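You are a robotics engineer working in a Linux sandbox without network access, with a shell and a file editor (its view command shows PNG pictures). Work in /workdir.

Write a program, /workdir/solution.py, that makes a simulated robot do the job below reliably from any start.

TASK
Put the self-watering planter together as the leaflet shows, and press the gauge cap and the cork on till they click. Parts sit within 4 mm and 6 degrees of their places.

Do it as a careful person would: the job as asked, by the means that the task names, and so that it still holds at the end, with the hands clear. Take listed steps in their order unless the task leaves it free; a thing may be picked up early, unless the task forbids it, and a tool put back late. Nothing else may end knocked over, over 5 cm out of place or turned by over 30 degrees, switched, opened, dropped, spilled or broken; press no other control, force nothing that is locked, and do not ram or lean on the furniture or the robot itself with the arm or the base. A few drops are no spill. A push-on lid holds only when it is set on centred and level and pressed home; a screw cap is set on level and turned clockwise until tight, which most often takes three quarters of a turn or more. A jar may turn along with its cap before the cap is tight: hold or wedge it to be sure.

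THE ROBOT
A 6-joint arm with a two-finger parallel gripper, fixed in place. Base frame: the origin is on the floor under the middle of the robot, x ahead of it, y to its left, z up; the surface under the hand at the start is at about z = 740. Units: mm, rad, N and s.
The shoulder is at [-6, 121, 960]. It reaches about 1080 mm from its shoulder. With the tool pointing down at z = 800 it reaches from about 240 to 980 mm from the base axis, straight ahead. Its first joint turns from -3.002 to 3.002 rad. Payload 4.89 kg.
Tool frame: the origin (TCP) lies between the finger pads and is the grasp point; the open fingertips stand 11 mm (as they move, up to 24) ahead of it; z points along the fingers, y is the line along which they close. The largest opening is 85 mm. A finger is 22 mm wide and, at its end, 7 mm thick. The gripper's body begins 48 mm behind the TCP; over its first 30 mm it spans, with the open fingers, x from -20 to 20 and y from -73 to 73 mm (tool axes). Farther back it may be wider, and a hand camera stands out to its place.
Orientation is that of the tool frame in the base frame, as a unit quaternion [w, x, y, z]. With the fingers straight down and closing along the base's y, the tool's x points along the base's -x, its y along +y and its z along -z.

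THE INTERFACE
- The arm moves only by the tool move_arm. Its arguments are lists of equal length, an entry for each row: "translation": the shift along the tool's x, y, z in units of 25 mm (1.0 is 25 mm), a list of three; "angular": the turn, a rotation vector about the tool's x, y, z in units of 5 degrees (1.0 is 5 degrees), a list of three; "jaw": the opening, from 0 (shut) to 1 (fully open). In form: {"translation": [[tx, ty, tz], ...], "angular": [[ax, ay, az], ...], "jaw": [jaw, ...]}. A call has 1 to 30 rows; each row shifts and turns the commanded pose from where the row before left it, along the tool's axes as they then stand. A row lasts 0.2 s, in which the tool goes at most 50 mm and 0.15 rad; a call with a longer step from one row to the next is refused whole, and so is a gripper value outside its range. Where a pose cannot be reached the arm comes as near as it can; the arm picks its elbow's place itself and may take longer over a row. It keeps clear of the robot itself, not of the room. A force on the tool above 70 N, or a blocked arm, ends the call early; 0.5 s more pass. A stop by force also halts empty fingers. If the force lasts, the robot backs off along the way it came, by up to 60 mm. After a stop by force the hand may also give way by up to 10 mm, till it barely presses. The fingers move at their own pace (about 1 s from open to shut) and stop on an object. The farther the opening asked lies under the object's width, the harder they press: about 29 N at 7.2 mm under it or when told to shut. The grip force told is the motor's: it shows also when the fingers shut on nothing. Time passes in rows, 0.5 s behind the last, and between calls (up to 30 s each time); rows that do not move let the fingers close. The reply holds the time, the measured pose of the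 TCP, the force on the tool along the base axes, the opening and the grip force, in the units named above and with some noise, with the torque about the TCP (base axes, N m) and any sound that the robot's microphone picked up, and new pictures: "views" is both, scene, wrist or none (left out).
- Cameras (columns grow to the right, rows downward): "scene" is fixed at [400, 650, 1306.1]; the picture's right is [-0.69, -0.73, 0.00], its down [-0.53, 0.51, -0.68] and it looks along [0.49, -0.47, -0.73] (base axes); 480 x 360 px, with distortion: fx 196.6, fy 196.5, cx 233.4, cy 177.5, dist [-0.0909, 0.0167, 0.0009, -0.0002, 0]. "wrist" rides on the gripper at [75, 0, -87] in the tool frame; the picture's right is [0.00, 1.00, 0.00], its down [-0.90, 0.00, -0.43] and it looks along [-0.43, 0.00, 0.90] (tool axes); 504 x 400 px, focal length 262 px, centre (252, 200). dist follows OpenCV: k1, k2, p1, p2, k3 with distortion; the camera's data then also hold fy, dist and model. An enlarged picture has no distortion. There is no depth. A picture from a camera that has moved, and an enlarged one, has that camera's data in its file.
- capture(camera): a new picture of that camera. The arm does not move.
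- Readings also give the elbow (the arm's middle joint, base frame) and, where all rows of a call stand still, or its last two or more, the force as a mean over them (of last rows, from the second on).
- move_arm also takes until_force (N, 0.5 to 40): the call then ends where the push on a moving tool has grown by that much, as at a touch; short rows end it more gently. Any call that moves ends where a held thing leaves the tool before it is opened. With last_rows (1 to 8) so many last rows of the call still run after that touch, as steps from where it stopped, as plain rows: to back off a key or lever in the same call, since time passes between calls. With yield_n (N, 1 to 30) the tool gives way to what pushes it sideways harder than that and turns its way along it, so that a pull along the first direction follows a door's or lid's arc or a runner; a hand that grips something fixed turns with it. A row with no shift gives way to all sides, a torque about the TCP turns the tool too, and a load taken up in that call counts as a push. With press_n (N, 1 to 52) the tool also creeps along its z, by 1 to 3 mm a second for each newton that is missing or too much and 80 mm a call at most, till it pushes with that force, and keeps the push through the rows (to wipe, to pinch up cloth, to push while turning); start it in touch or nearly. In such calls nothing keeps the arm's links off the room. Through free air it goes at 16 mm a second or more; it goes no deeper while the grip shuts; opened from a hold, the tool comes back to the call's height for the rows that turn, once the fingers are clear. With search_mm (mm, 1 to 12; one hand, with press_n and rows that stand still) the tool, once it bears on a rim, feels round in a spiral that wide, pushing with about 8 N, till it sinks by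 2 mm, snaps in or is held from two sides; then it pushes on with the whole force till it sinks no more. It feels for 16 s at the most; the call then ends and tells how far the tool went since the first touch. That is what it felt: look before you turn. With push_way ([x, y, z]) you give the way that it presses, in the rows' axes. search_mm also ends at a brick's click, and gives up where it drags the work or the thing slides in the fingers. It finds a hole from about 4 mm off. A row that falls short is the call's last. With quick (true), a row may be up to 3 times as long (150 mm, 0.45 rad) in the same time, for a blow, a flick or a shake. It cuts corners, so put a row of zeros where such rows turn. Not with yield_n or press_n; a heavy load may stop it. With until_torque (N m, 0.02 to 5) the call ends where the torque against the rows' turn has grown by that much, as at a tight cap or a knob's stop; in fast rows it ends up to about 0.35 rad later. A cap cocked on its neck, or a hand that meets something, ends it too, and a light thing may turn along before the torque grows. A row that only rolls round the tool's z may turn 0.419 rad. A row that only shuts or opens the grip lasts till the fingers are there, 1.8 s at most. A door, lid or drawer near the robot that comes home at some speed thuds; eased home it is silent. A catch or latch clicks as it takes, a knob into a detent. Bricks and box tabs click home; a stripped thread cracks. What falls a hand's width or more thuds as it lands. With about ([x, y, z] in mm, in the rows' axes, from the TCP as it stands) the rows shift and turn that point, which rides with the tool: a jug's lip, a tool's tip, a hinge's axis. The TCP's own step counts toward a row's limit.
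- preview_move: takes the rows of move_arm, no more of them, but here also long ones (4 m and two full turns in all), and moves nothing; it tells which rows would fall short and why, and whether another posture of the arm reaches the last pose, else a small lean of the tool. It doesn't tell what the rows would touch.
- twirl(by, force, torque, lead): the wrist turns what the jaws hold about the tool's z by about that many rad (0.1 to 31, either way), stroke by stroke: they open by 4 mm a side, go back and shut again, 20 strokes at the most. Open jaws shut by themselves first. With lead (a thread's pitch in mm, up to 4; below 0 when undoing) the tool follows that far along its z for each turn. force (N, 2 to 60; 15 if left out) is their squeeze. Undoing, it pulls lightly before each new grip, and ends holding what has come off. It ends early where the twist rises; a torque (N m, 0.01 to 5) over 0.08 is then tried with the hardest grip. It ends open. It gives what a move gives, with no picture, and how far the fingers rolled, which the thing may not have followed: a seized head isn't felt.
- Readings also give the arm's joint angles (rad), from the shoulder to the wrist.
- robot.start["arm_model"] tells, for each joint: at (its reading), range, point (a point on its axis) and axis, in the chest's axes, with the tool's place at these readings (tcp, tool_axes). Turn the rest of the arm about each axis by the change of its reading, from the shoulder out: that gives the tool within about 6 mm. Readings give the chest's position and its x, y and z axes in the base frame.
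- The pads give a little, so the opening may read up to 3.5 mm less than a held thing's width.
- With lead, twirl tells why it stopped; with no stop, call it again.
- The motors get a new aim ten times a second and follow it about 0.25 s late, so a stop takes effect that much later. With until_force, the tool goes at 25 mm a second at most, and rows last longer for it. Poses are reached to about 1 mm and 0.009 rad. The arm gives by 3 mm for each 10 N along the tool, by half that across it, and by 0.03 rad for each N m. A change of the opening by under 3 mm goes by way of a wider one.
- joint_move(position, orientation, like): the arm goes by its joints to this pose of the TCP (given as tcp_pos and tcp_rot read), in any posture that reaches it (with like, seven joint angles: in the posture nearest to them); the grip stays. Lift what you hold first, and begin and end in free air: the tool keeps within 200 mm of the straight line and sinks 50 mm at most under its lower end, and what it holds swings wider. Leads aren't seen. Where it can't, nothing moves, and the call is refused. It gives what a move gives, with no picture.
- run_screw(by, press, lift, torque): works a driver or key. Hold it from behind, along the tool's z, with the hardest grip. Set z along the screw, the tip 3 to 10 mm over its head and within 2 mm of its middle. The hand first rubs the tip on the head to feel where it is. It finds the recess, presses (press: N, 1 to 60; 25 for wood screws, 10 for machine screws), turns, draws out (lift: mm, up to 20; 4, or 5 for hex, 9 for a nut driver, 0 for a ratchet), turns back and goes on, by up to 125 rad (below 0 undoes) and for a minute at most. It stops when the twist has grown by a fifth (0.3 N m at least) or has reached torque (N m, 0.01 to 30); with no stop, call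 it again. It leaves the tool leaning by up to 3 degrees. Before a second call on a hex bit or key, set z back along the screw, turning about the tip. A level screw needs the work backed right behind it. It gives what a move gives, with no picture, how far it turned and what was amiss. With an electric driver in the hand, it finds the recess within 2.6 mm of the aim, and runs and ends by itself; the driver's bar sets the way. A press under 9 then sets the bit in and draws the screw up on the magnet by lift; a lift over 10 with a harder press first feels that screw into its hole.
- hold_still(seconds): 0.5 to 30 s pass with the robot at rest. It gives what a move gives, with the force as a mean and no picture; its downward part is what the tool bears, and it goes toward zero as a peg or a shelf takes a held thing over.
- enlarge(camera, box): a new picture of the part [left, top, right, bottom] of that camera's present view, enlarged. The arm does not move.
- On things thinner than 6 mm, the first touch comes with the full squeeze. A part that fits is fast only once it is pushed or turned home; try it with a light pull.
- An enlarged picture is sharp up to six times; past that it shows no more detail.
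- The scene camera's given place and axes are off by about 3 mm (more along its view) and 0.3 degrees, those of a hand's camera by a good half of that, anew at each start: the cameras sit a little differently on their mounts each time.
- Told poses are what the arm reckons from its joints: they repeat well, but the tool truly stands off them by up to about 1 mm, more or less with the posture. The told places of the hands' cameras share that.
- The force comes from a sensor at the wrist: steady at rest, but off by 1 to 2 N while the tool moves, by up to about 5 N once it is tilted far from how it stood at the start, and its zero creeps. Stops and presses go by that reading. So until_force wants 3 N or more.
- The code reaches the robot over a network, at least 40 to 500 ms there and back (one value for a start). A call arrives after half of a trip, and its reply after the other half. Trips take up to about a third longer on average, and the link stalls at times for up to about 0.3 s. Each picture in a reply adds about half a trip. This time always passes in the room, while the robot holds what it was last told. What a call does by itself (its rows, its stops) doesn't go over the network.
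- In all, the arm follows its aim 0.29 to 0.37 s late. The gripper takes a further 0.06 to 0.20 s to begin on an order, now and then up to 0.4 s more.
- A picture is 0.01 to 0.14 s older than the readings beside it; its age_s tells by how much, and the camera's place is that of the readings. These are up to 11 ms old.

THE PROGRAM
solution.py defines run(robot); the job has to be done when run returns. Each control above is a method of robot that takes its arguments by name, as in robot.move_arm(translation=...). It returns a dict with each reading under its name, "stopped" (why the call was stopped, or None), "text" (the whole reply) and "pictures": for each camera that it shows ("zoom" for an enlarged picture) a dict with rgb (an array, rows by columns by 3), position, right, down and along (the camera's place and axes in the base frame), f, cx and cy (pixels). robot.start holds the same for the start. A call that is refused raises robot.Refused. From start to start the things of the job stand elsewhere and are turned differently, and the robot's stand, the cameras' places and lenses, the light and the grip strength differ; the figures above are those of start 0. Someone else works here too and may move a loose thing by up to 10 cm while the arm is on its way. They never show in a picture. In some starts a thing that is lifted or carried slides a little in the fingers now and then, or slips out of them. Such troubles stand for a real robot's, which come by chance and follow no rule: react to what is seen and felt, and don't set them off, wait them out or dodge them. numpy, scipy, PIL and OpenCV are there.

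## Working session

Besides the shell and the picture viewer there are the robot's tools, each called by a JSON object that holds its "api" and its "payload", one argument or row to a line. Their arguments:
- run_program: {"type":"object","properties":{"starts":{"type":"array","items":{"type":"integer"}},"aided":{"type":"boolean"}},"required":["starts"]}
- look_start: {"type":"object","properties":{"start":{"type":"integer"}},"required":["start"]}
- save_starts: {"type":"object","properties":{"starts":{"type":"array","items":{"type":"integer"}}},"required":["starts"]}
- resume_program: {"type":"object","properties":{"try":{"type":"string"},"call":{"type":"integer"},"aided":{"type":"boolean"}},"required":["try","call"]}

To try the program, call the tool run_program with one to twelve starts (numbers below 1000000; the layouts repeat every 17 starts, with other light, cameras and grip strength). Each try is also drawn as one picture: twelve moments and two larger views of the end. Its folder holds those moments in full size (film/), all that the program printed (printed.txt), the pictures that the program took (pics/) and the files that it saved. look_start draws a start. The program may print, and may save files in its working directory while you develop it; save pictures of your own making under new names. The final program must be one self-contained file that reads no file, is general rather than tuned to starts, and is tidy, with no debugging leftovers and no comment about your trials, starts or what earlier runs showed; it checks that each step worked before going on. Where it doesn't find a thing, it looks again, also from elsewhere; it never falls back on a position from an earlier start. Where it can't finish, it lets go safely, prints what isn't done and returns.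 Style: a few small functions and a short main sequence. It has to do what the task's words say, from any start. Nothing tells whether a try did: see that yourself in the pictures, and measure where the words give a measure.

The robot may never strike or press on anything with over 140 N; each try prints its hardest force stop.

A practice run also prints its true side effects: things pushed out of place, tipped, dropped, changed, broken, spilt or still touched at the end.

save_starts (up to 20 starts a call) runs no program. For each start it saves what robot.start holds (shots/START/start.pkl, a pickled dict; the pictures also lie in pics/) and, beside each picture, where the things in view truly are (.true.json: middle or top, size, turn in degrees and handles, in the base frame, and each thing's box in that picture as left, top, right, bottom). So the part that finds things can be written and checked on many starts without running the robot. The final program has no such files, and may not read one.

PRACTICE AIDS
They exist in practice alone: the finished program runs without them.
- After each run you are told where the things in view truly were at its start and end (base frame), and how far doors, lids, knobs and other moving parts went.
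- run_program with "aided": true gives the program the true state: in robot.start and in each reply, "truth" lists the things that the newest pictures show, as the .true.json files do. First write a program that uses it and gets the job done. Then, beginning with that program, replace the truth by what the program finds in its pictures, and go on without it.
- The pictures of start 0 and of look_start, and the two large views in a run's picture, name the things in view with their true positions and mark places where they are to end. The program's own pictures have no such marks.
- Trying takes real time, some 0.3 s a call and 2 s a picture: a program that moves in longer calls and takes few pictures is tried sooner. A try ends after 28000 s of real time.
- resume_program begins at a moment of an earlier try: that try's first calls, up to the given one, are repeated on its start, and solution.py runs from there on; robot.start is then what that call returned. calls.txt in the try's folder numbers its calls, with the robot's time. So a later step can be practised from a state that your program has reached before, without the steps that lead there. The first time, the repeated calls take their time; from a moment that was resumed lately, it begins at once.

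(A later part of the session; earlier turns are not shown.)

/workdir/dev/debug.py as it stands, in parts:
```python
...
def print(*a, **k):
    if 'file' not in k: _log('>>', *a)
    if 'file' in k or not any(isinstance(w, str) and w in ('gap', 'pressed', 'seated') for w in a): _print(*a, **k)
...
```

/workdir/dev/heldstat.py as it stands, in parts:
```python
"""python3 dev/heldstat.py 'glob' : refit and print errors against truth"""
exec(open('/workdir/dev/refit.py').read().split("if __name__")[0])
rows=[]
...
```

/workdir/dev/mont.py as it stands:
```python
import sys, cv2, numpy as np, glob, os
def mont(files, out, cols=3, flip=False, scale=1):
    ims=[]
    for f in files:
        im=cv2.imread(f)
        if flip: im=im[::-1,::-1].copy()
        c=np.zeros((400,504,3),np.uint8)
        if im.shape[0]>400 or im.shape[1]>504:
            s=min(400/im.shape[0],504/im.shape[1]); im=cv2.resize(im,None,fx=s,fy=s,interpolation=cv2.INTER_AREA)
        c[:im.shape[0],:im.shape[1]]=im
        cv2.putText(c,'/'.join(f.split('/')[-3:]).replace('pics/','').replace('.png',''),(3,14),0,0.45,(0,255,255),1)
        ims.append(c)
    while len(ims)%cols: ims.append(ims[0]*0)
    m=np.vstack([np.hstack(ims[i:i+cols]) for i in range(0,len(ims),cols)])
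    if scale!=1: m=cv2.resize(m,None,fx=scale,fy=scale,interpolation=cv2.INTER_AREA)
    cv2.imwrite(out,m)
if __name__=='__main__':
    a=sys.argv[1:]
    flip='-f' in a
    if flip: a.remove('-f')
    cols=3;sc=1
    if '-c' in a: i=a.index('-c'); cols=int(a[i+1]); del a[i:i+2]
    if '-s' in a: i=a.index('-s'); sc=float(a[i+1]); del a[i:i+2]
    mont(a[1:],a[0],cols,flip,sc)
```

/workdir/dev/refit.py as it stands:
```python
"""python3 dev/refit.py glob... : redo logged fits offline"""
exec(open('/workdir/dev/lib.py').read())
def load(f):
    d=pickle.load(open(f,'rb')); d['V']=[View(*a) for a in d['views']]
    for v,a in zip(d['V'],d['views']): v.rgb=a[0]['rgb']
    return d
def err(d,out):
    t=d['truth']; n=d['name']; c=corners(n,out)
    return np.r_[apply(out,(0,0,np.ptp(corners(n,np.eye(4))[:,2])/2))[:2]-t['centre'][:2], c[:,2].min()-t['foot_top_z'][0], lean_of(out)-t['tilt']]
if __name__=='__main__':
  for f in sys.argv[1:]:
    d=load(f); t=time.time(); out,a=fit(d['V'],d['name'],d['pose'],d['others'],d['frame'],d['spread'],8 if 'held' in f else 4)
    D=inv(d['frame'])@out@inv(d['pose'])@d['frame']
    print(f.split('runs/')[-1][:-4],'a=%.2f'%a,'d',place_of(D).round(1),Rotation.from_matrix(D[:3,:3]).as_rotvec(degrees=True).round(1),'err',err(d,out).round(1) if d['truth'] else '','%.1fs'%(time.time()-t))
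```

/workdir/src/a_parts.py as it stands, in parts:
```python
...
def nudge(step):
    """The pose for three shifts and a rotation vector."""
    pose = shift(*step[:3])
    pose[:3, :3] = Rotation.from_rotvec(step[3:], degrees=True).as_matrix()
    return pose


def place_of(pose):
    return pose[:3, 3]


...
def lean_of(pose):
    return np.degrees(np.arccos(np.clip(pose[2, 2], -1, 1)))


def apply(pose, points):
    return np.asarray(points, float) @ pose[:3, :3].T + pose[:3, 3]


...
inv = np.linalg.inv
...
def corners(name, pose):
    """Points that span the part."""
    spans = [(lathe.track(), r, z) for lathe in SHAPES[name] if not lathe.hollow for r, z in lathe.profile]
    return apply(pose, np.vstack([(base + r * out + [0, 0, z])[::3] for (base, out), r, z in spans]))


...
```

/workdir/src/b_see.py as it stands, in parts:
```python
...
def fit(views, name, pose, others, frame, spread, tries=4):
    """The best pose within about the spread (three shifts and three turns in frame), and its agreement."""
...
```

{"api": "run_program", "payload": {
  "starts": [11],
  "aided": true
}}

```text
start 11: the program ran to its end; ended at 6 s after 64 calls; force stops 0; side effects: none; picture: runs/022_start11/film.png
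truly, at the start (base frame, mm): clay wick middle [623.0, 606.0, 758.0], turned 9.0 degrees; bamboo cover middle [474.0, 392.0, 758.0], turned 179.0 degrees; green potted succulent middle [472.0, 167.0, 795.0], turned -7.0 degrees; orange potted succulent middle [558.0, 205.0, 782.0], turned 27.0 degrees; blue potted succulent middle [533.0, -4.0, 789.0], turned -151.0 degrees; gauge tube middle [738.0, -127.0, 788.0], turned -40.0 degrees; red float middle [806.0, -9.0, 803.0], turned -88.0 degrees; gauge cap middle [818.0, 338.0, 765.0], turned -127.0 degrees; filler cork middle [827.0, 521.0, 755.0], turned -157.0 degrees; ceramic trough middle [720.0, 300.0, 777.0], turned -90.0 degrees
truly, at the end (base frame, mm): clay wick middle [623.0, 606.0, 758.0], turned 9.0 degrees; bamboo cover middle [474.0, 392.0, 758.0], turned 179.0 degrees; green potted succulent middle [472.0, 167.0, 795.0], turned -7.0 degrees; orange potted succulent middle [558.0, 205.0, 782.0], turned 27.0 degrees; blue potted succulent middle [533.0, -4.0, 789.0], turned -151.0 degrees; gauge tube middle [738.0, -127.0, 788.0], turned -40.0 degrees; red float middle [806.0, -9.0, 803.0], turned -88.0 degrees; gauge cap middle [818.0, 338.0, 765.0], turned -127.0 degrees; filler cork middle [827.0, 521.0, 755.0], turned -157.0 degrees; ceramic trough middle [720.0, 300.0, 777.0], turned -90.0 degrees
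```

```bash
cd /workdir && head -c 1500 runs/022_start11/probe.txt; echo; echo; python3 - <<'E'
import re
t=open('/workdir/runs/022_start11/probe.txt').read()
for e in re.split(r'\n(?=\d+ t\d)',t):
    h,x=e.split(' :: ',1)
    ok = 'short' not in x and 'SHORT' not in x
    print(h,'|',re.sub(r'\s+',' ',x)[:150])
E
```

```text
725 t45 b0 f0 model=True roll=18 n=9 :: every row is in reach
725 t45 b0 f180 model=True roll=-162 n=18 :: every row is in reach
725 t45 b45 f0 model=True roll=73 n=15 :: every row is in reach
725 t45 b45 f180 model=True roll=-107 n=15 :: every row is in reach
725 t45 b90 f0 model=True roll=131 n=21 :: every row is in reach
725 t45 b90 f180 model=True roll=-49 n=21 :: every row is in reach
725 t45 b135 f0 model=True roll=164 n=26 :: every row is in reach
725 t45 b135 f180 model=True roll=-16 n=15 :: every row is in reach
725 t45 b180 f0 model=False roll=-170 n=18 :: every row is in reach
725 t45 b180 f180 model=True roll=10 n=9 :: every row is in reach
725 t45 b225 f0 model=True roll=-138 n=15 :: every row is in reach
725 t45 b225 f180 model=True roll=42 n=14 :: every row is in reach
725 t45 b270 f0 model=True roll=-85 n=21 :: every row is in reach
725 t45 b270 f180 model=True roll=95 n=21 :: every row is in reach
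725 t45 b315 f0 model=True roll=-27 n=15 :: every row is in reach
725 t45 b315 f180 model=True roll=153 n=15 :: every row is in reach
725 t70 b0 f0 model=True roll=10 n=12 :: every row is in reach
725 t70 b0 f180 model=False roll=-170 n=19 :: every row is in reach
725 t70 b45 f0 model=True roll=73 n=18 :: every row is in reach
725 t70 b45 f180 model=True roll=-107 n=16 :: every row is in reach
725 t70 b90 f0 model=True roll=154 n=24 :: every row is in reach
725 t70 b90 f180 model=True roll=-26 n=24 :: every row is in reach
725 t70 b135 f0 model=False roll=173 n=16 :

725 t45 b0 f0 model=True roll=18 n=9 | every row is in reach
725 t45 b0 f180 model=True roll=-162 n=18 | every row is in reach
725 t45 b45 f0 model=True roll=73 n=15 | every row is in reach
725 t45 b45 f180 model=True roll=-107 n=15 | every row is in reach
725 t45 b90 f0 model=True roll=131 n=21 | every row is in reach
725 t45 b90 f180 model=True roll=-49 n=21 | every row is in reach
725 t45 b135 f0 model=True roll=164 n=26 | every row is in reach
725 t45 b135 f180 model=True roll=-16 n=15 | every row is in reach
725 t45 b180 f0 model=False roll=-170 n=18 | every row is in reach
725 t45 b180 f180 model=True roll=10 n=9 | every row is in reach
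725 t45 b225 f0 model=True roll=-138 n=15 | every row is in reach
725 t45 b225 f180 model=True roll=42 n=14 | every row is in reach
725 t45 b270 f0 model=True roll=-85 n=21 | every row is in reach
725 t45 b270 f180 model=True roll=95 n=21 | every row is in reach
725 t45 b315 f0 model=True roll=-27 n=15 | every row is in reach
725 t45 b315 f180 model=True roll=153 n=15 | every row is in reach
725 t70 b0 f0 model=True roll=10 n=12 | every row is in reach
725 t70 b0 f180 model=False roll=-170 n=19 | every row is in reach
725 t70 b45 f0 model=True roll=73 n=18 | every row is in reach
725 t70 b45 f180 model=True roll=-107 n=16 | every row is in reach
725 t70 b90 f0 model=True roll=154 n=24 | every row is in reach
725 t70 b90 f180 model=True roll=-26 n=24 | every row is in reach
725 t70 b135 f0 model=False roll=173 n=16 | would fall short: row 16 (row 16: joint 3 at its end (1 is at the shoulder); short by 18.0 mm and 0.0 rad; no clear posture reaches the last pose from
725 t70 b135 f180 model=False roll=-7 n=18 | would fall short: row 18 (row 18: joint 3 at its end (1 is at the shoulder); short by 23.0 mm and 0.0 rad; no clear posture reaches the last pose from
725 t70 b180 f0 model=False roll=-175 n=19 | would fall short: row 19 (row 19: joint 3, 6 at its end (1 is at the shoulder); short by 58.0 mm and 0.0 rad; no clear posture reaches the last pose f
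725 t70 b180 f180 model=False roll=5 n=12 | would fall short: row 12 (row 12: joint 3 at its end (1 is at the shoulder); short by 63.0 mm and 0.0 rad; no clear posture reaches the last pose from
725 t70 b225 f0 model=True roll=-159 n=16 | every row is in reach
725 t70 b225 f180 model=True roll=21 n=18 | every row is in reach
725 t70 b270 f0 model=True roll=-95 n=24 | would fall short: row 19, 20, 21, 22 (row 19: the arm would meet the robot's body; short by 19.0 mm and 0.087 rad; no clear posture reaches the last p
725 t70 b270 f180 model=True roll=85 n=24 | would fall short: row 22 (row 22: the arm would meet the robot's body; short by 13.0 mm and 0.07 rad; no clear posture reaches the last pose from here
725 t70 b315 f0 model=True roll=-16 n=18 | every row is in reach
725 t70 b315 f180 model=True roll=164 n=16 | every row is in reach
600 t45 b0 f0 model=True roll=4 n=9 | every row is in reach
600 t45 b0 f180 model=False roll=-176 n=18 | every row is in reach
600 t45 b45 f0 model=True roll=58 n=15 | every row is in reach
600 t45 b45 f180 model=True roll=-122 n=15 | every row is in reach
600 t45 b90 f0 model=True roll=119 n=21 | every row is in reach
600 t45 b90 f180 model=True roll=-61 n=21 | every row is in reach
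600 t45 b135 f0 model=True roll=157 n=15 | every row is in reach
600 t45 b135 f180 model=True roll=-23 n=15 | every row is in reach
600 t45 b180 f0 model=False roll=-178 n=18 | would fall short: row 16, 17, 18 (row 16: joint 6 at its end (1 is at the shoulder); short by 2.0 mm and 0.07 rad; another posture of the arm reaches 
600 t45 b180 f180 model=True roll=2 n=9 | every row is in reach
600 t45 b225 f0 model=True roll=-151 n=15 | every row is in reach
600 t45 b225 f180 model=True roll=29 n=14 | every row is in reach
600 t45 b270 f0 model=True roll=-109 n=21 | every row is in reach
600 t45 b270 f180 model=True roll=71 n=21 | every row is in reach
600 t45 b315 f0 model=True roll=-47 n=15 | every row is in reach
600 t45 b315 f180 model=True roll=133 n=15 | every row is in reach
600 t70 b0 f0 model=True roll=2 n=12 | every row is in reach
600 t70 b0 f180 model=False roll=-178 n=19 | would fall short: row 18, 19 (row 18: joint 6 at its end (1 is at the shoulder); short by 2.0 mm and 0.052 rad; another posture of the arm reaches the
600 t70 b45 f0 model=True roll=51 n=18 | every row is in reach
600 t70 b45 f180 model=True roll=-129 n=16 | every row is in reach
600 t70 b90 f0 model=True roll=146 n=24 | every row is in reach
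600 t70 b90 f180 model=True roll=-34 n=24 | every row is in reach
600 t70 b135 f0 model=False roll=169 n=16 | every row is in reach
600 t70 b135 f180 model=True roll=-11 n=18 | every row is in reach
600 t70 b180 f0 model=False roll=-179 n=19 | would fall short: row 18, 19 (row 18: joint 6 at its end (1 is at the shoulder); short by 4.0 mm and 0.122 rad; another posture of the arm reaches the
600 t70 b180 f180 model=True roll=1 n=12 | every row is in reach
600 t70 b225 f0 model=False roll=-167 n=16 | every row is in reach
600 t70 b225 f180 model=True roll=13 n=18 | every row is in reach
600 t70 b270 f0 model=True roll=-135 n=24 | every row is in reach
600 t70 b270 f180 model=True roll=45 n=24 | every row is in reach
600 t70 b315 f0 model=True roll=-33 n=18 | every row is in reach
600 t70 b315 f180 model=True roll=147 n=16 | would fall short: row 13, 14, 15, 16 (row 13: the arm would meet the robot's body; short by 10.0 mm and 0.122 rad; another posture of the arm reaches 
```

```bash
cd /workdir && cat > dev/heldvar.py <<'E'
"""compare in-hand fit variants against truth"""
exec(open('/workdir/dev/refit.py').read().split("if __name__")[0])
import collections
files=sorted(sum((glob.glob(f'/workdir/runs/{r}/f*measure_held*.pkl') for r in ('014*','015*','02*')),[]))
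k=int(sys.argv[1])
for f in files[k::2]:
    d=load(f)
    if not d['truth']: continue
    n=d['name']; H=corners(n,np.eye(4))[:,2].max(); line='%-34s'%f[14:-4].replace('measure_held_','')
    for sy,sr in ((.3,.3),(1.2,.3),(1.2,1.)):
        sp=list(d['spread']); sp[1]=sy; sp[3]=sr
        o,a=fit(d['V'],n,d['pose'],d['others'],d['frame'],tuple(sp),8)
        D=inv(d['frame'])@o@inv(d['pose'])@d['frame']; rv=Rotation.from_matrix(D[:3,:3]).as_rotvec(degrees=True)
        o2=d['frame']@nudge(np.r_[place_of(D)*[1,0,1],rv*[0,1,1]])@inv(d['frame'])@d['pose']
        e=d['frame'][:3,:3].T@(apply(o2,(0,0,H/2))-d['truth']['centre'])
        line+=' | a%.2f y%+.1f r%+.1f P%+.1f e%+.1f %+.1f %+.1f L%+.0f'%(a,D[1,3],rv[0],rv[1],*e,lean_of(o2)-d['truth']['tilt'])
    print(line,flush=True)
E
export OMP_NUM_THREADS=1; python3 dev/heldvar.py 0 > /tmp/a.txt & python3 dev/heldvar.py 1 >/tmp/b.txt; wait; sort /tmp/a.txt /tmp/b.txt | sed 's/_start/ /; s/  */ /g'
```

```text
014 1/f026_wick | a0.91 y+0.7 r-0.0 P+0.3 e+0.2 -0.2 -0.9 L+0 | a0.91 y+0.7 r-0.0 P+0.2 e+0.2 -0.2 -0.9 L+0 | a0.91 y+0.7 r-0.0 P+0.2 e+0.2 -0.2 -0.9 L+0
014 1/f030_cover | a0.75 y+0.3 r-0.2 P-0.2 e-0.3 +0.3 -1.1 L+0 | a0.74 y+0.4 r-0.1 P-0.2 e-0.4 +0.3 -1.1 L+0 | a0.75 y+0.3 r-0.2 P-0.2 e-0.3 +0.3 -1.1 L+0
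014 1/f034_green | a0.72 y+0.7 r+0.0 P-0.2 e-0.4 -0.5 -0.7 L+0 | a0.72 y+0.7 r+0.0 P-0.2 e-0.4 -0.5 -0.7 L+0 | a0.73 y+0.6 r+0.0 P-0.3 e-0.2 -0.5 -1.1 L+1
014 1/f038_orange | a0.76 y+0.4 r+0.2 P-0.2 e-0.9 -0.4 +0.1 L+0 | a0.76 y+0.5 r+0.2 P-0.2 e-0.9 -0.4 +0.1 L+0 | a0.76 y+0.5 r+0.2 P-0.2 e-0.9 -0.4 +0.1 L+0
014 1/f042_blue | a0.77 y+0.3 r+0.1 P-0.2 e-0.4 -0.3 -0.3 L+0 | a0.77 y+0.3 r+0.1 P-0.2 e-0.4 -0.3 -0.3 L+0 | a0.77 y+0.3 r+0.2 P-0.2 e-0.4 -0.3 -0.3 L+0
014 1/f046_tube | a0.75 y+0.9 r+0.2 P-0.1 e-0.4 -0.2 -1.0 L+0 | a0.76 y+0.9 r+0.3 P-0.1 e-0.4 -0.2 -1.0 L+0 | a0.76 y+0.9 r+0.3 P-0.1 e-0.4 -0.2 -1.0 L+0
014 1/f050_float | a0.72 y-0.0 r+0.4 P-0.1 e-0.5 +0.8 -0.7 L-1 | a0.72 y-0.1 r+0.4 P-0.2 e-0.2 +0.8 -1.1 L-1 | a0.72 y+0.0 r+0.5 P-0.1 e-0.5 +0.8 -0.6 L-1
014 1/f054_cap | a0.70 y+0.3 r+0.0 P-0.2 e-0.2 +0.1 -0.7 L+0 | a0.70 y+0.3 r+0.0 P+0.0 e-0.2 +0.1 -0.6 L+0 | a0.71 y+0.3 r+0.0 P+0.0 e-0.2 +0.1 -0.6 L+0
014 1/f058_cork | a0.82 y+0.7 r-0.0 P-1.1 e-0.4 -0.4 -0.4 L+1 | a0.82 y+0.7 r+0.0 P-0.3 e-0.7 -0.4 -0.2 L+0 | a0.83 y+0.7 r+0.0 P-0.3 e-0.7 -0.4 -0.2 L+0
015 0/f024_wick | a0.90 y+0.1 r-0.0 P-0.0 e+0.4 -0.3 +0.3 L+0 | a0.89 y+0.1 r-0.0 P-0.0 e+0.4 -0.3 +0.3 L+0 | a0.89 y+0.1 r-0.0 P-0.0 e+0.4 -0.3 +0.3 L+0
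015 0/f028_cover | a0.76 y-0.4 r-0.1 P-0.3 e+0.2 +0.3 -0.2 L+0 | a0.77 y-0.4 r-0.1 P-0.2 e+0.2 +0.3 -0.2 L+0 | a0.77 y-0.4 r-0.2 P-0.3 e+0.2 +0.3 -0.2 L+0
015 0/f032_green | a0.80 y-0.1 r-0.1 P-0.2 e-0.6 -0.5 +0.6 L+0 | a0.80 y-0.1 r-0.1 P-0.2 e-0.6 -0.5 +0.6 L+0 | a0.80 y-0.1 r-0.1 P-0.2 e-0.6 -0.5 +0.6 L+0
015 0/f036_orange | a0.77 y-0.5 r-0.1 P-0.4 e-0.3 -0.4 +0.7 L+0 | a0.78 y-0.5 r-0.1 P-0.4 e-0.3 -0.4 +0.7 L+0 | a0.78 y-0.5 r-0.1 P-0.4 e-0.3 -0.4 +0.7 L+0
015 0/f040_blue | a0.78 y-0.4 r-0.0 P-0.4 e-0.2 +0.1 -0.3 L+0 | a0.78 y-0.4 r-0.0 P-0.4 e-0.2 +0.1 -0.4 L+0 | a0.78 y-0.4 r-0.1 P-0.4 e-0.1 +0.1 -0.4 L+0
015 0/f041_blue | a0.74 y-0.3 r-0.2 P+0.3 e-0.5 -0.2 +0.4 L-1 | a0.74 y-0.3 r-0.2 P+0.3 e-0.4 -0.2 +0.3 L-1 | a0.75 y-0.3 r-0.3 P+0.3 e-0.4 -0.2 +0.3 L-1
015 0/f045_tube | a0.77 y-0.2 r-0.2 P-0.1 e-0.0 -0.3 -0.1 L+0 | a0.77 y-0.2 r-0.2 P-0.1 e-0.0 -0.3 -0.1 L+0 | a0.77 y-0.2 r-0.2 P-0.1 e-0.0 -0.3 -0.1 L+1
015 0/f049_float | a0.75 y+0.4 r-0.6 P+0.1 e-0.7 -0.8 +1.3 L+0 | a0.75 y+0.5 r-0.6 P+0.0 e-0.6 -0.8 +1.1 L+1 | a0.75 y+0.4 r-0.6 P+0.1 e-0.7 -0.8 +1.3 L+1
015 0/f053_cap | a0.73 y-0.6 r-0.3 P+0.1 e-0.2 +0.0 +0.1 L+0 | a0.73 y-0.6 r-0.3 P+0.0 e-0.2 +0.0 +0.0 L+0 | a0.73 y-0.6 r-0.3 P+0.1 e-0.2 +0.0 +0.1 L+0
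015 0/f057_cork | a0.75 y-0.4 r+0.0 P+0.5 e-1.0 -0.4 +1.6 L+1 | a0.75 y-0.4 r-0.0 P+0.5 e-1.0 -0.4 +1.6 L+1 | a0.75 y-0.4 r-0.0 P+0.5 e-1.0 -0.4 +1.6 L+1
015 2/f030_wick | a0.78 y+0.6 r-0.0 P+5.0 e-0.7 +0.6 +0.4 L-0 | a0.78 y+0.6 r-0.0 P+5.0 e-0.7 +0.6 +0.4 L-0 | a0.79 y+0.6 r-0.0 P+4.9 e-0.7 +0.6 +0.4 L-0
015 2/f034_cover | a0.69 y+0.6 r-0.3 P+0.0 e-0.6 +0.0 -1.0 L+0 | a0.69 y+0.6 r-0.3 P-0.2 e-0.7 +0.0 -1.0 L+0 | a0.69 y+0.6 r-0.3 P-0.1 e-0.7 +0.0 -1.0 L+0
015 2/f038_green | a0.73 y+1.0 r+0.2 P+0.1 e-1.5 +0.3 -0.3 L+0 | a0.73 y+1.0 r+0.2 P+0.1 e-1.4 +0.3 -0.3 L+0 | a0.74 y+1.0 r+0.3 P+0.1 e-1.4 +0.3 -0.4 L+0
015 3/f024_wick | a0.91 y+0.1 r-0.0 P+0.1 e+0.4 -0.1 -0.6 L+0 | a0.89 y+0.1 r-0.0 P+0.1 e+0.4 -0.1 -0.6 L+0 | a0.89 y+0.1 r-0.0 P+0.1 e+0.4 -0.1 -0.6 L+0
015 3/f028_cover | a0.76 y-0.2 r-0.3 P-0.2 e-0.2 -0.2 -0.7 L+0 | a0.76 y-0.3 r-0.3 P-0.2 e-0.2 -0.2 -0.7 L+0 | a0.76 y-0.3 r-0.4 P-0.0 e-0.1 -0.2 -0.7 L+0
015 3/f032_green | a0.74 y-0.1 r-0.0 P-0.2 e-0.3 +0.2 -0.3 L+1 | a0.74 y-0.1 r-0.0 P-0.2 e-0.3 +0.2 -0.3 L+1 | a0.75 y-0.1 r+0.0 P-0.3 e-0.3 +0.2 -0.3 L+1
015 3/f036_orange | a0.77 y-0.6 r+0.0 P-0.3 e-0.7 +0.7 +0.7 L+0 | a0.77 y-0.6 r+0.0 P-0.3 e-0.7 +0.7 +0.7 L+0 | a0.77 y-0.6 r+0.0 P-0.3 e-0.7 +0.7 +0.7 L+0
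015 3/f040_blue | a0.77 y-0.2 r+0.0 P-0.3 e-0.7 +0.7 +0.2 L+0 | a0.77 y-0.2 r+0.0 P-0.3 e-0.7 +0.7 +0.2 L+0 | a0.77 y-0.2 r+0.1 P-0.3 e-0.7 +0.7 +0.2 L+0
015 3/f044_tube | a0.79 y-0.3 r-0.3 P-0.3 e-0.2 -0.2 -0.4 L+0 | a0.79 y-0.3 r-0.3 P-0.3 e-0.2 -0.2 -0.4 L+0 | a0.79 y-0.3 r-0.3 P-0.3 e-0.2 -0.2 -0.4 L+0
015 3/f048_float | a0.78 y+0.3 r-0.1 P-0.2 e-0.2 -0.8 -0.4 L+0 | a0.78 y+0.4 r-0.1 P-0.1 e-0.3 -0.8 -0.2 L+0 | a0.79 y+0.3 r-0.1 P-0.1 e-0.4 -0.8 -0.2 L+0
015 3/f052_cap | a0.66 y-0.1 r+0.1 P+0.0 e+0.8 +0.1 -0.2 L+0 | a0.67 y-0.1 r+0.1 P+0.0 e+0.8 +0.1 -0.2 L+0 | a0.67 y-0.1 r+0.2 P+0.0 e+0.8 +0.1 -0.2 L+0
015 3/f056_cork | a0.80 y-0.1 r+0.0 P-0.3 e-0.6 +0.6 -0.4 L+0 | a0.80 y-0.1 r-0.0 P-2.5 e-1.0 +0.6 -0.1 L+2 | a0.79 y-0.1 r+0.1 P-0.3 e-0.6 +0.6 -0.4 L+0
015 5/f031_wick | a0.91 y+0.8 r-0.0 P+0.4 e-0.2 +0.3 +0.3 L+1 | a0.91 y+0.8 r-0.0 P+0.5 e-0.1 +0.3 +0.4 L+1 | a0.92 y+0.8 r-0.0 P+0.5 e-0.1 +0.3 +0.4 L+1
015 5/f035_cover | a0.73 y+0.5 r-0.1 P+0.1 e+0.1 +0.2 -0.5 L+0 | a0.73 y+0.5 r-0.1 P+0.1 e+0.1 +0.2 -0.5 L+0 | a0.73 y+0.5 r-0.1 P+0.1 e+0.1 +0.2 -0.6 L+0
015 5/f039_green | a0.71 y+0.9 r+0.1 P-0.0 e-0.1 -0.1 -0.0 L+0 | a0.72 y+0.9 r+0.1 P-0.0 e-0.1 -0.1 -0.0 L+0 | a0.72 y+0.9 r+0.2 P-0.2 e+0.3 -0.1 -1.0 L+0
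015 5/f043_orange | a0.70 y+0.9 r+0.1 P-0.8 e+1.3 -0.3 -3.3 L+1 | a0.76 y+1.1 r+0.2 P-0.1 e-0.5 -0.3 +0.9 L+0 | a0.76 y+1.1 r+0.2 P-0.1 e-0.5 -0.3 +0.9 L+0
015 5/f044_orange | a0.77 y+0.1 r+0.0 P+0.7 e-1.2 +1.0 +0.5 L-0 | a0.77 y+0.1 r+0.0 P+0.7 e-1.2 +1.0 +0.6 L-0 | a0.77 y+0.1 r+0.1 P+0.7 e-1.2 +1.0 +0.6 L-0
015 6/f028_wick | a0.87 y+0.8 r-0.0 P-0.2 e-0.2 -0.5 +0.2 L+0 | a0.87 y+0.8 r-0.0 P-0.2 e-0.2 -0.5 +0.2 L+0 | a0.87 y+0.8 r-0.0 P-0.2 e-0.2 -0.5 +0.2 L+0
015 6/f032_cover | a0.75 y+1.0 r-0.5 P-0.1 e-0.0 +0.0 +0.1 L-1 | a0.75 y+1.0 r-0.5 P-0.0 e-0.0 +0.0 +0.1 L-1 | a0.75 y+1.0 r-0.6 P-0.1 e-0.1 +0.0 +0.0 L-1
015 6/f033_cover | a0.75 y-0.1 r-0.0 P-0.1 e+0.5 +1.0 +0.2 L+0 | a0.75 y-0.2 r-0.0 P-0.1 e+0.5 +1.0 +0.2 L+0 | a0.76 y-0.2 r-0.1 P-0.1 e+0.5 +1.0 +0.2 L+0
015 6/f034_cover | a0.75 y-0.0 r-0.1 P+0.1 e-0.3 +0.7 -0.5 L+0 | a0.75 y-0.0 r-0.1 P-0.0 e-0.4 +0.7 -0.5 L+0 | a0.75 y+0.0 r-0.1 P+0.1 e-0.3 +0.7 -0.5 L+0
015 6/f038_green | a0.76 y+1.0 r+0.2 P-0.5 e+0.7 -0.4 -1.9 L+1 | a0.76 y+1.0 r+0.2 P-0.3 e+0.1 -0.4 -0.3 L+1 | a0.74 y+1.0 r+0.2 P-0.3 e-0.0 -0.4 +0.0 L+1
015 6/f042_orange | a0.77 y+0.9 r+0.3 P-0.3 e-0.1 -0.0 +0.7 L+0 | a0.78 y+0.9 r+0.3 P-0.2 e-0.1 -0.0 +0.7 L+0 | a0.77 y+0.9 r+0.3 P-0.2 e-0.1 -0.0 +0.7 L+0
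015 6/f046_blue | a0.75 y+0.9 r+0.4 P-0.4 e+0.3 -0.8 +0.9 L+0 | a0.76 y+0.9 r+0.4 P-0.4 e+0.3 -0.8 +0.8 L+0 | a0.76 y+0.9 r+0.4 P-0.4 e+0.3 -0.8 +0.8 L+0
015 6/f050_tube | a0.75 y+1.0 r+0.3 P-0.3 e-0.1 -0.4 +0.7 L+0 | a0.75 y+1.1 r+0.3 P-0.3 e-0.1 -0.4 +0.7 L+0 | a0.75 y+1.1 r+0.3 P-0.3 e-0.1 -0.4 +0.7 L+0
015 6/f051_tube | a0.74 y-0.0 r-0.0 P+0.1 e-0.4 +0.3 -0.3 L-1 | a0.74 y-0.0 r-0.0 P+0.1 e-0.4 +0.3 -0.3 L-1 | a0.74 y-0.0 r-0.0 P+0.1 e-0.4 +0.3 -0.2 L-1
015 6/f052_tube | a0.75 y+0.3 r+0.0 P+0.0 e+0.1 +0.8 +0.6 L-1 | a0.75 y+0.3 r+0.0 P+0.0 e+0.1 +0.8 +0.6 L-1 | a0.75 y+0.3 r+0.0 P+0.0 e+0.1 +0.8 +0.6 L-1
015 7/f027_wick | a0.69 y+0.7 r+0.0 P+3.3 e-0.1 -0.4 +1.3 L-1 | a0.69 y+0.7 r+0.0 P+3.7 e-0.1 -0.4 +1.1 L-0 | a0.70 y+0.7 r+0.2 P+3.7 e-0.1 -0.4 +1.1 L-0
015 7/f028_wick | a0.62 y+0.4 r-0.0 P+10.8 e-1.6 +0.8 +3.0 L-3 | a0.53 y+1.9 r+0.0 P-0.2 e+0.3 +0.5 -5.8 L-14 | a0.57 y+0.6 r-0.0 P-0.1 e-0.1 +0.4 +2.8 L-14
015 7/f029_wick | a0.53 y-0.1 r-0.0 P-0.5 e+0.8 -0.8 -12.1 L-13 | a0.78 y+0.6 r+0.0 P+13.0 e-1.1 +0.2 +1.3 L-1 | a0.77 y+0.6 r+0.2 P+13.0 e-1.2 +0.2 +1.3 L-1
020 11/f006_wick | a0.87 y-0.8 r+0.0 P+0.2 e-0.5 +0.1 +0.3 L+0 | a0.85 y-0.8 r-0.0 P+0.2 e-0.5 +0.1 +0.3 L+0 | a0.85 y-0.8 r-0.0 P+0.2 e-0.5 +0.1 +0.3 L+0
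020 11/f010_cover | a0.72 y-1.0 r-0.2 P+0.3 e+0.1 -0.4 -0.8 L+0 | a0.72 y-1.0 r-0.1 P+0.5 e+0.1 -0.4 -0.7 L+1 | a0.72 y-1.1 r-0.3 P+0.0 e-0.0 -0.4 -0.8 L+0
020 11/f016_green | a0.71 y-0.7 r-0.0 P-10.2 e-1.8 +0.0 -0.2 L+9 | a0.72 y-0.7 r-0.0 P-9.5 e-2.0 +0.0 -0.0 L+8 | a0.73 y-0.7 r-0.1 P-9.4 e-2.0 +0.0 +0.0 L+8
020 11/f019_green | a0.69 y-1.1 r+0.2 P-0.3 e-0.6 -0.1 +0.2 L+0 | a0.69 y-1.3 r+0.2 P-0.9 e+1.1 -0.1 -3.9 L+1 | a0.70 y-1.2 r+0.4 P-0.3 e-0.7 -0.1 +0.4 L+0
020 11/f023_orange | a0.73 y-0.8 r-0.0 P+0.1 e-0.9 +0.3 +0.2 L+0 | a0.73 y-0.9 r+0.0 P+0.1 e-0.9 +0.3 +0.2 L+0 | a0.72 y-0.9 r+0.0 P+0.1 e-0.9 +0.3 +0.2 L+0
020 11/f027_blue | a0.75 y-0.8 r+0.0 P-0.0 e-1.0 +0.3 +0.6 L+0 | a0.75 y-0.8 r+0.0 P-0.1 e-1.0 +0.3 +0.6 L+0 | a0.75 y-0.8 r+0.0 P-0.1 e-1.0 +0.3 +0.6 L+0
021 11/f006_wick | a0.86 y-1.1 r+0.0 P+0.3 e-0.8 -0.1 -0.0 L+0 | a0.88 y-1.1 r-0.0 P+0.3 e-0.8 -0.1 +0.1 L+0 | a0.88 y-1.1 r-0.0 P+0.3 e-0.8 -0.1 +0.0 L+0
021 11/f010_cover | a0.73 y-1.0 r-0.4 P-0.3 e-0.4 +0.1 -0.7 L-0 | a0.72 y-0.9 r-0.3 P-0.5 e-0.3 +0.1 -0.9 L-0 | a0.72 y-1.2 r-0.5 P-0.4 e-0.5 +0.1 -0.7 L-0
021 11/f014_green | a0.47 y-0.3 r+0.1 P+0.3 e-2.1 +0.3 +3.6 L+0 | a0.72 y-1.2 r+0.0 P-0.2 e-0.4 +0.3 +0.6 L+0 | a0.72 y-1.1 r+0.0 P-0.2 e-0.4 +0.3 +0.6 L+0
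021 11/f018_orange | a0.72 y-0.9 r-0.0 P-0.3 e-0.7 +0.0 +1.2 L+0 | a0.75 y-0.9 r-0.0 P-0.3 e-0.7 +0.0 +1.1 L+0 | a0.74 y-0.9 r-0.0 P-0.3 e-0.7 +0.0 +1.1 L+0
021 11/f022_blue | a0.52 y-0.5 r+0.7 P+0.5 e-1.1 +0.7 -0.1 L+1 | a0.76 y-1.3 r-0.0 P-0.5 e-0.6 +0.7 +0.6 L+0 | a0.75 y-1.3 r-0.1 P-0.5 e-0.6 +0.7 +0.6 L+0
021 11/f028_tube | a0.45 y-0.8 r-0.3 P+3.3 e-3.0 +0.2 +4.9 L+2 | a0.83 y-1.3 r+0.6 P-0.1 e-2.1 +0.2 -0.5 L-1 | a0.83 y-1.3 r+0.6 P-0.1 e-2.1 +0.2 -0.5 L-1
021 11/f031_tube | a0.44 y+0.1 r-0.2 P-1.1 e-0.4 -0.8 +1.5 L+0 | a0.47 y-0.3 r-0.5 P+0.2 e-1.0 -0.8 +0.4 L-1 | a0.74 y-1.2 r-1.3 P-0.2 e-0.5 -0.8 +0.2 L-1
021 11/f037_float | a0.30 y+0.0 r+0.0 P+6.2 e-0.4 +0.3 +2.4 L+6 | a0.71 y-1.6 r-0.5 P+0.7 e-1.5 +0.3 -0.6 L+1 | a0.71 y-1.6 r-0.6 P+0.7 e-1.4 +0.3 -0.7 L+1
```

```bash
cd /workdir && awk '/green: dropped/{p=1} p' runs/020_start11/log.txt | grep -v "recog " | cut -c1-170 | sed -n 12,45p; python3 dev/mont.py -c 2 -s 1.3 /tmp/m.png runs/020_start11/f015*.jpg runs/020_start11/f016*.jpg
```

```text
[81 212s]       mv 30  [360.3, 275.5, 904.5] F [0.4, -1.0, -0.2] w 76.5   
[82 214s]       mv 6  [360.2, 276.2, 854.4] F [0.0, -0.6, 0.8] w 76.5   
[83 214s] fit015 track green a=0.69 at [373.5 219.  758.7] yaw 103.2 d [ 0.2  0.6 -0.4] [-0.  -0.6  0.2] err [-0.86  0.48] dz 17.6
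[84 216s]       mv 2  [360.1, 277.1, 824.4] F [0.5, -0.9, 0.9] w 76.5   
[85 218s]       mv 9 {'until_force': 6} [360.7, 277.2, 779.5] F [0.4, -0.7, 1.0] w 76.5   
[86 221s]       mv 2  [360.6, 277.2, 779.6] F [0.2, -0.9, 0.5] w 56.0   
[87 222s]    truth green [362.0, 271.0, 770.0] -> [362.0, 271.0, 820.0] 29.0 79 [771.0, 869.0]
[87 222s]       mv 5  [360.3, 276.9, 829.6] F [0.1, -0.5, -1.4] w 56.0   
[88 229s]    truth green [362.0, 271.0, 820.0] -> [425.0, 275.0, 854.0] 176.0 1 [799.0, 910.0]
[88 229s]       mv 29  [432.3, 279.2, 861.9] F [-1.4, 0.5, 0.0] w 56.0   
[89 229s] fit016 measure_held green a=0.71 at [435.1 279.9 798.8] yaw -150.2 d [-2.8 -0.7 -0.2] [ -0.  -10.2   0. ] err [1.65 0.16] dz -3.8
[90 232s]    truth green [425.0, 275.0, 854.0] -> [423.0, 275.0, 826.0] 176.0 10 [765.0, 887.0]
[90 232s]       mv 6  [431.7, 279.3, 832.4] F [-1.5, 0.3, 0.5] w 56.0   
[91 233s]    truth green [423.0, 275.0, 826.0] -> [424.0, 275.0, 809.0] 176.0 10 [748.0, 870.0]
[91 233s]       mv 3  [432.1, 279.8, 814.7] F [-1.5, 0.6, 0.8] w 56.0   
[92 236s]    truth green [424.0, 275.0, 809.0] -> [424.0, 275.0, 797.0] 176.0 10 [736.0, 858.0]
[92 236s]       mv 17 {'until_force': 4} [432.0, 279.8, 803.7] F [-1.9, 0.1, 2.2] w 56.0  stopped in row 11: the force on the tool changed by as much as was asked; the co
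[93 237s]    truth green [424.0, 275.0, 797.0] -> [416.0, 270.0, 795.0] 176.0 0 [740.0, 850.0]
[93 237s]       mv 2  [432.1, 279.8, 803.6] F [-1.9, 0.3, 1.8] w 76.0   
[94 239s]       mv 7  [431.9, 280.1, 878.1] F [-1.2, 0.2, 1.0] w 76.0   
[95 243s]       mv 12  [425.6, 274.9, 881.1] F [-0.2, 0.0, 0.0] w 76.0   
[96 243s] fit017 track green a=0.73 at [416.7 269.6 740. ] yaw -150.0 d [9.9 0.5 0. ] [ 0.  0. -0.] err [ 0.73 -0.39] dz 0.0
[97 244s]       mv 2  [416.9, 269.7, 850.1] F [0.1, 0.2, 0.3] w 76.0   
[98 247s]       mv 9 {'until_force': 6} [416.5, 269.6, 805.1] F [-0.3, -0.5, 0.3] w 76.0   
[99 248s]       mv 2  [416.3, 269.7, 805.3] F [-0.2, 0.0, 0.4] w 56.8   
[100 250s]    truth green [416.0, 270.0, 795.0] -> [416.0, 270.0, 845.0] 176.0 0 [790.0, 900.0]
[100 250s]       mv 5  [416.5, 270.1, 855.2] F [0.0, 0.0, -1.5] w 56.8   
[101 254s]    truth green [416.0, 270.0, 845.0] -> [720.0, 408.0, 1002.0] -139.0 1 [947.0, 1058.0]
[101 254s]       mv 13  [719.5, 408.5, 1012.9] F [-0.6, 0.3, -1.5] w 56.8   
[102 254s] fit018 track cover a=0.68 at [721.1 299.7 809. ] yaw -89.9 d [0.6 1.1 0. ] [0.  0.  0.4] err [ 1.13 -0.29] dz 0.0
[103 256s]    truth green [720.0, 408.0, 1002.0] -> [721.0, 407.0, 912.0] -138.0 0 [857.0, 967.0]
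[103 256s]       mv 5  [721.1, 407.4, 922.2] F [-0.6, 0.1, -0.9] w 56.8   
[104 256s] fit019 measure_held green a=0.69 at [722.4 407.8 856.8] yaw -104.8 d [-0.3 -1.1 -0. ] [ 0.2 -0.3  0. ] err [1.2  0.63] dz -0.3
[105 258s]    truth green [721.0, 407.0, 912.0] -> [720.0, 407.0, 886.0] -138.0 0 [831.0, 942.0]
```

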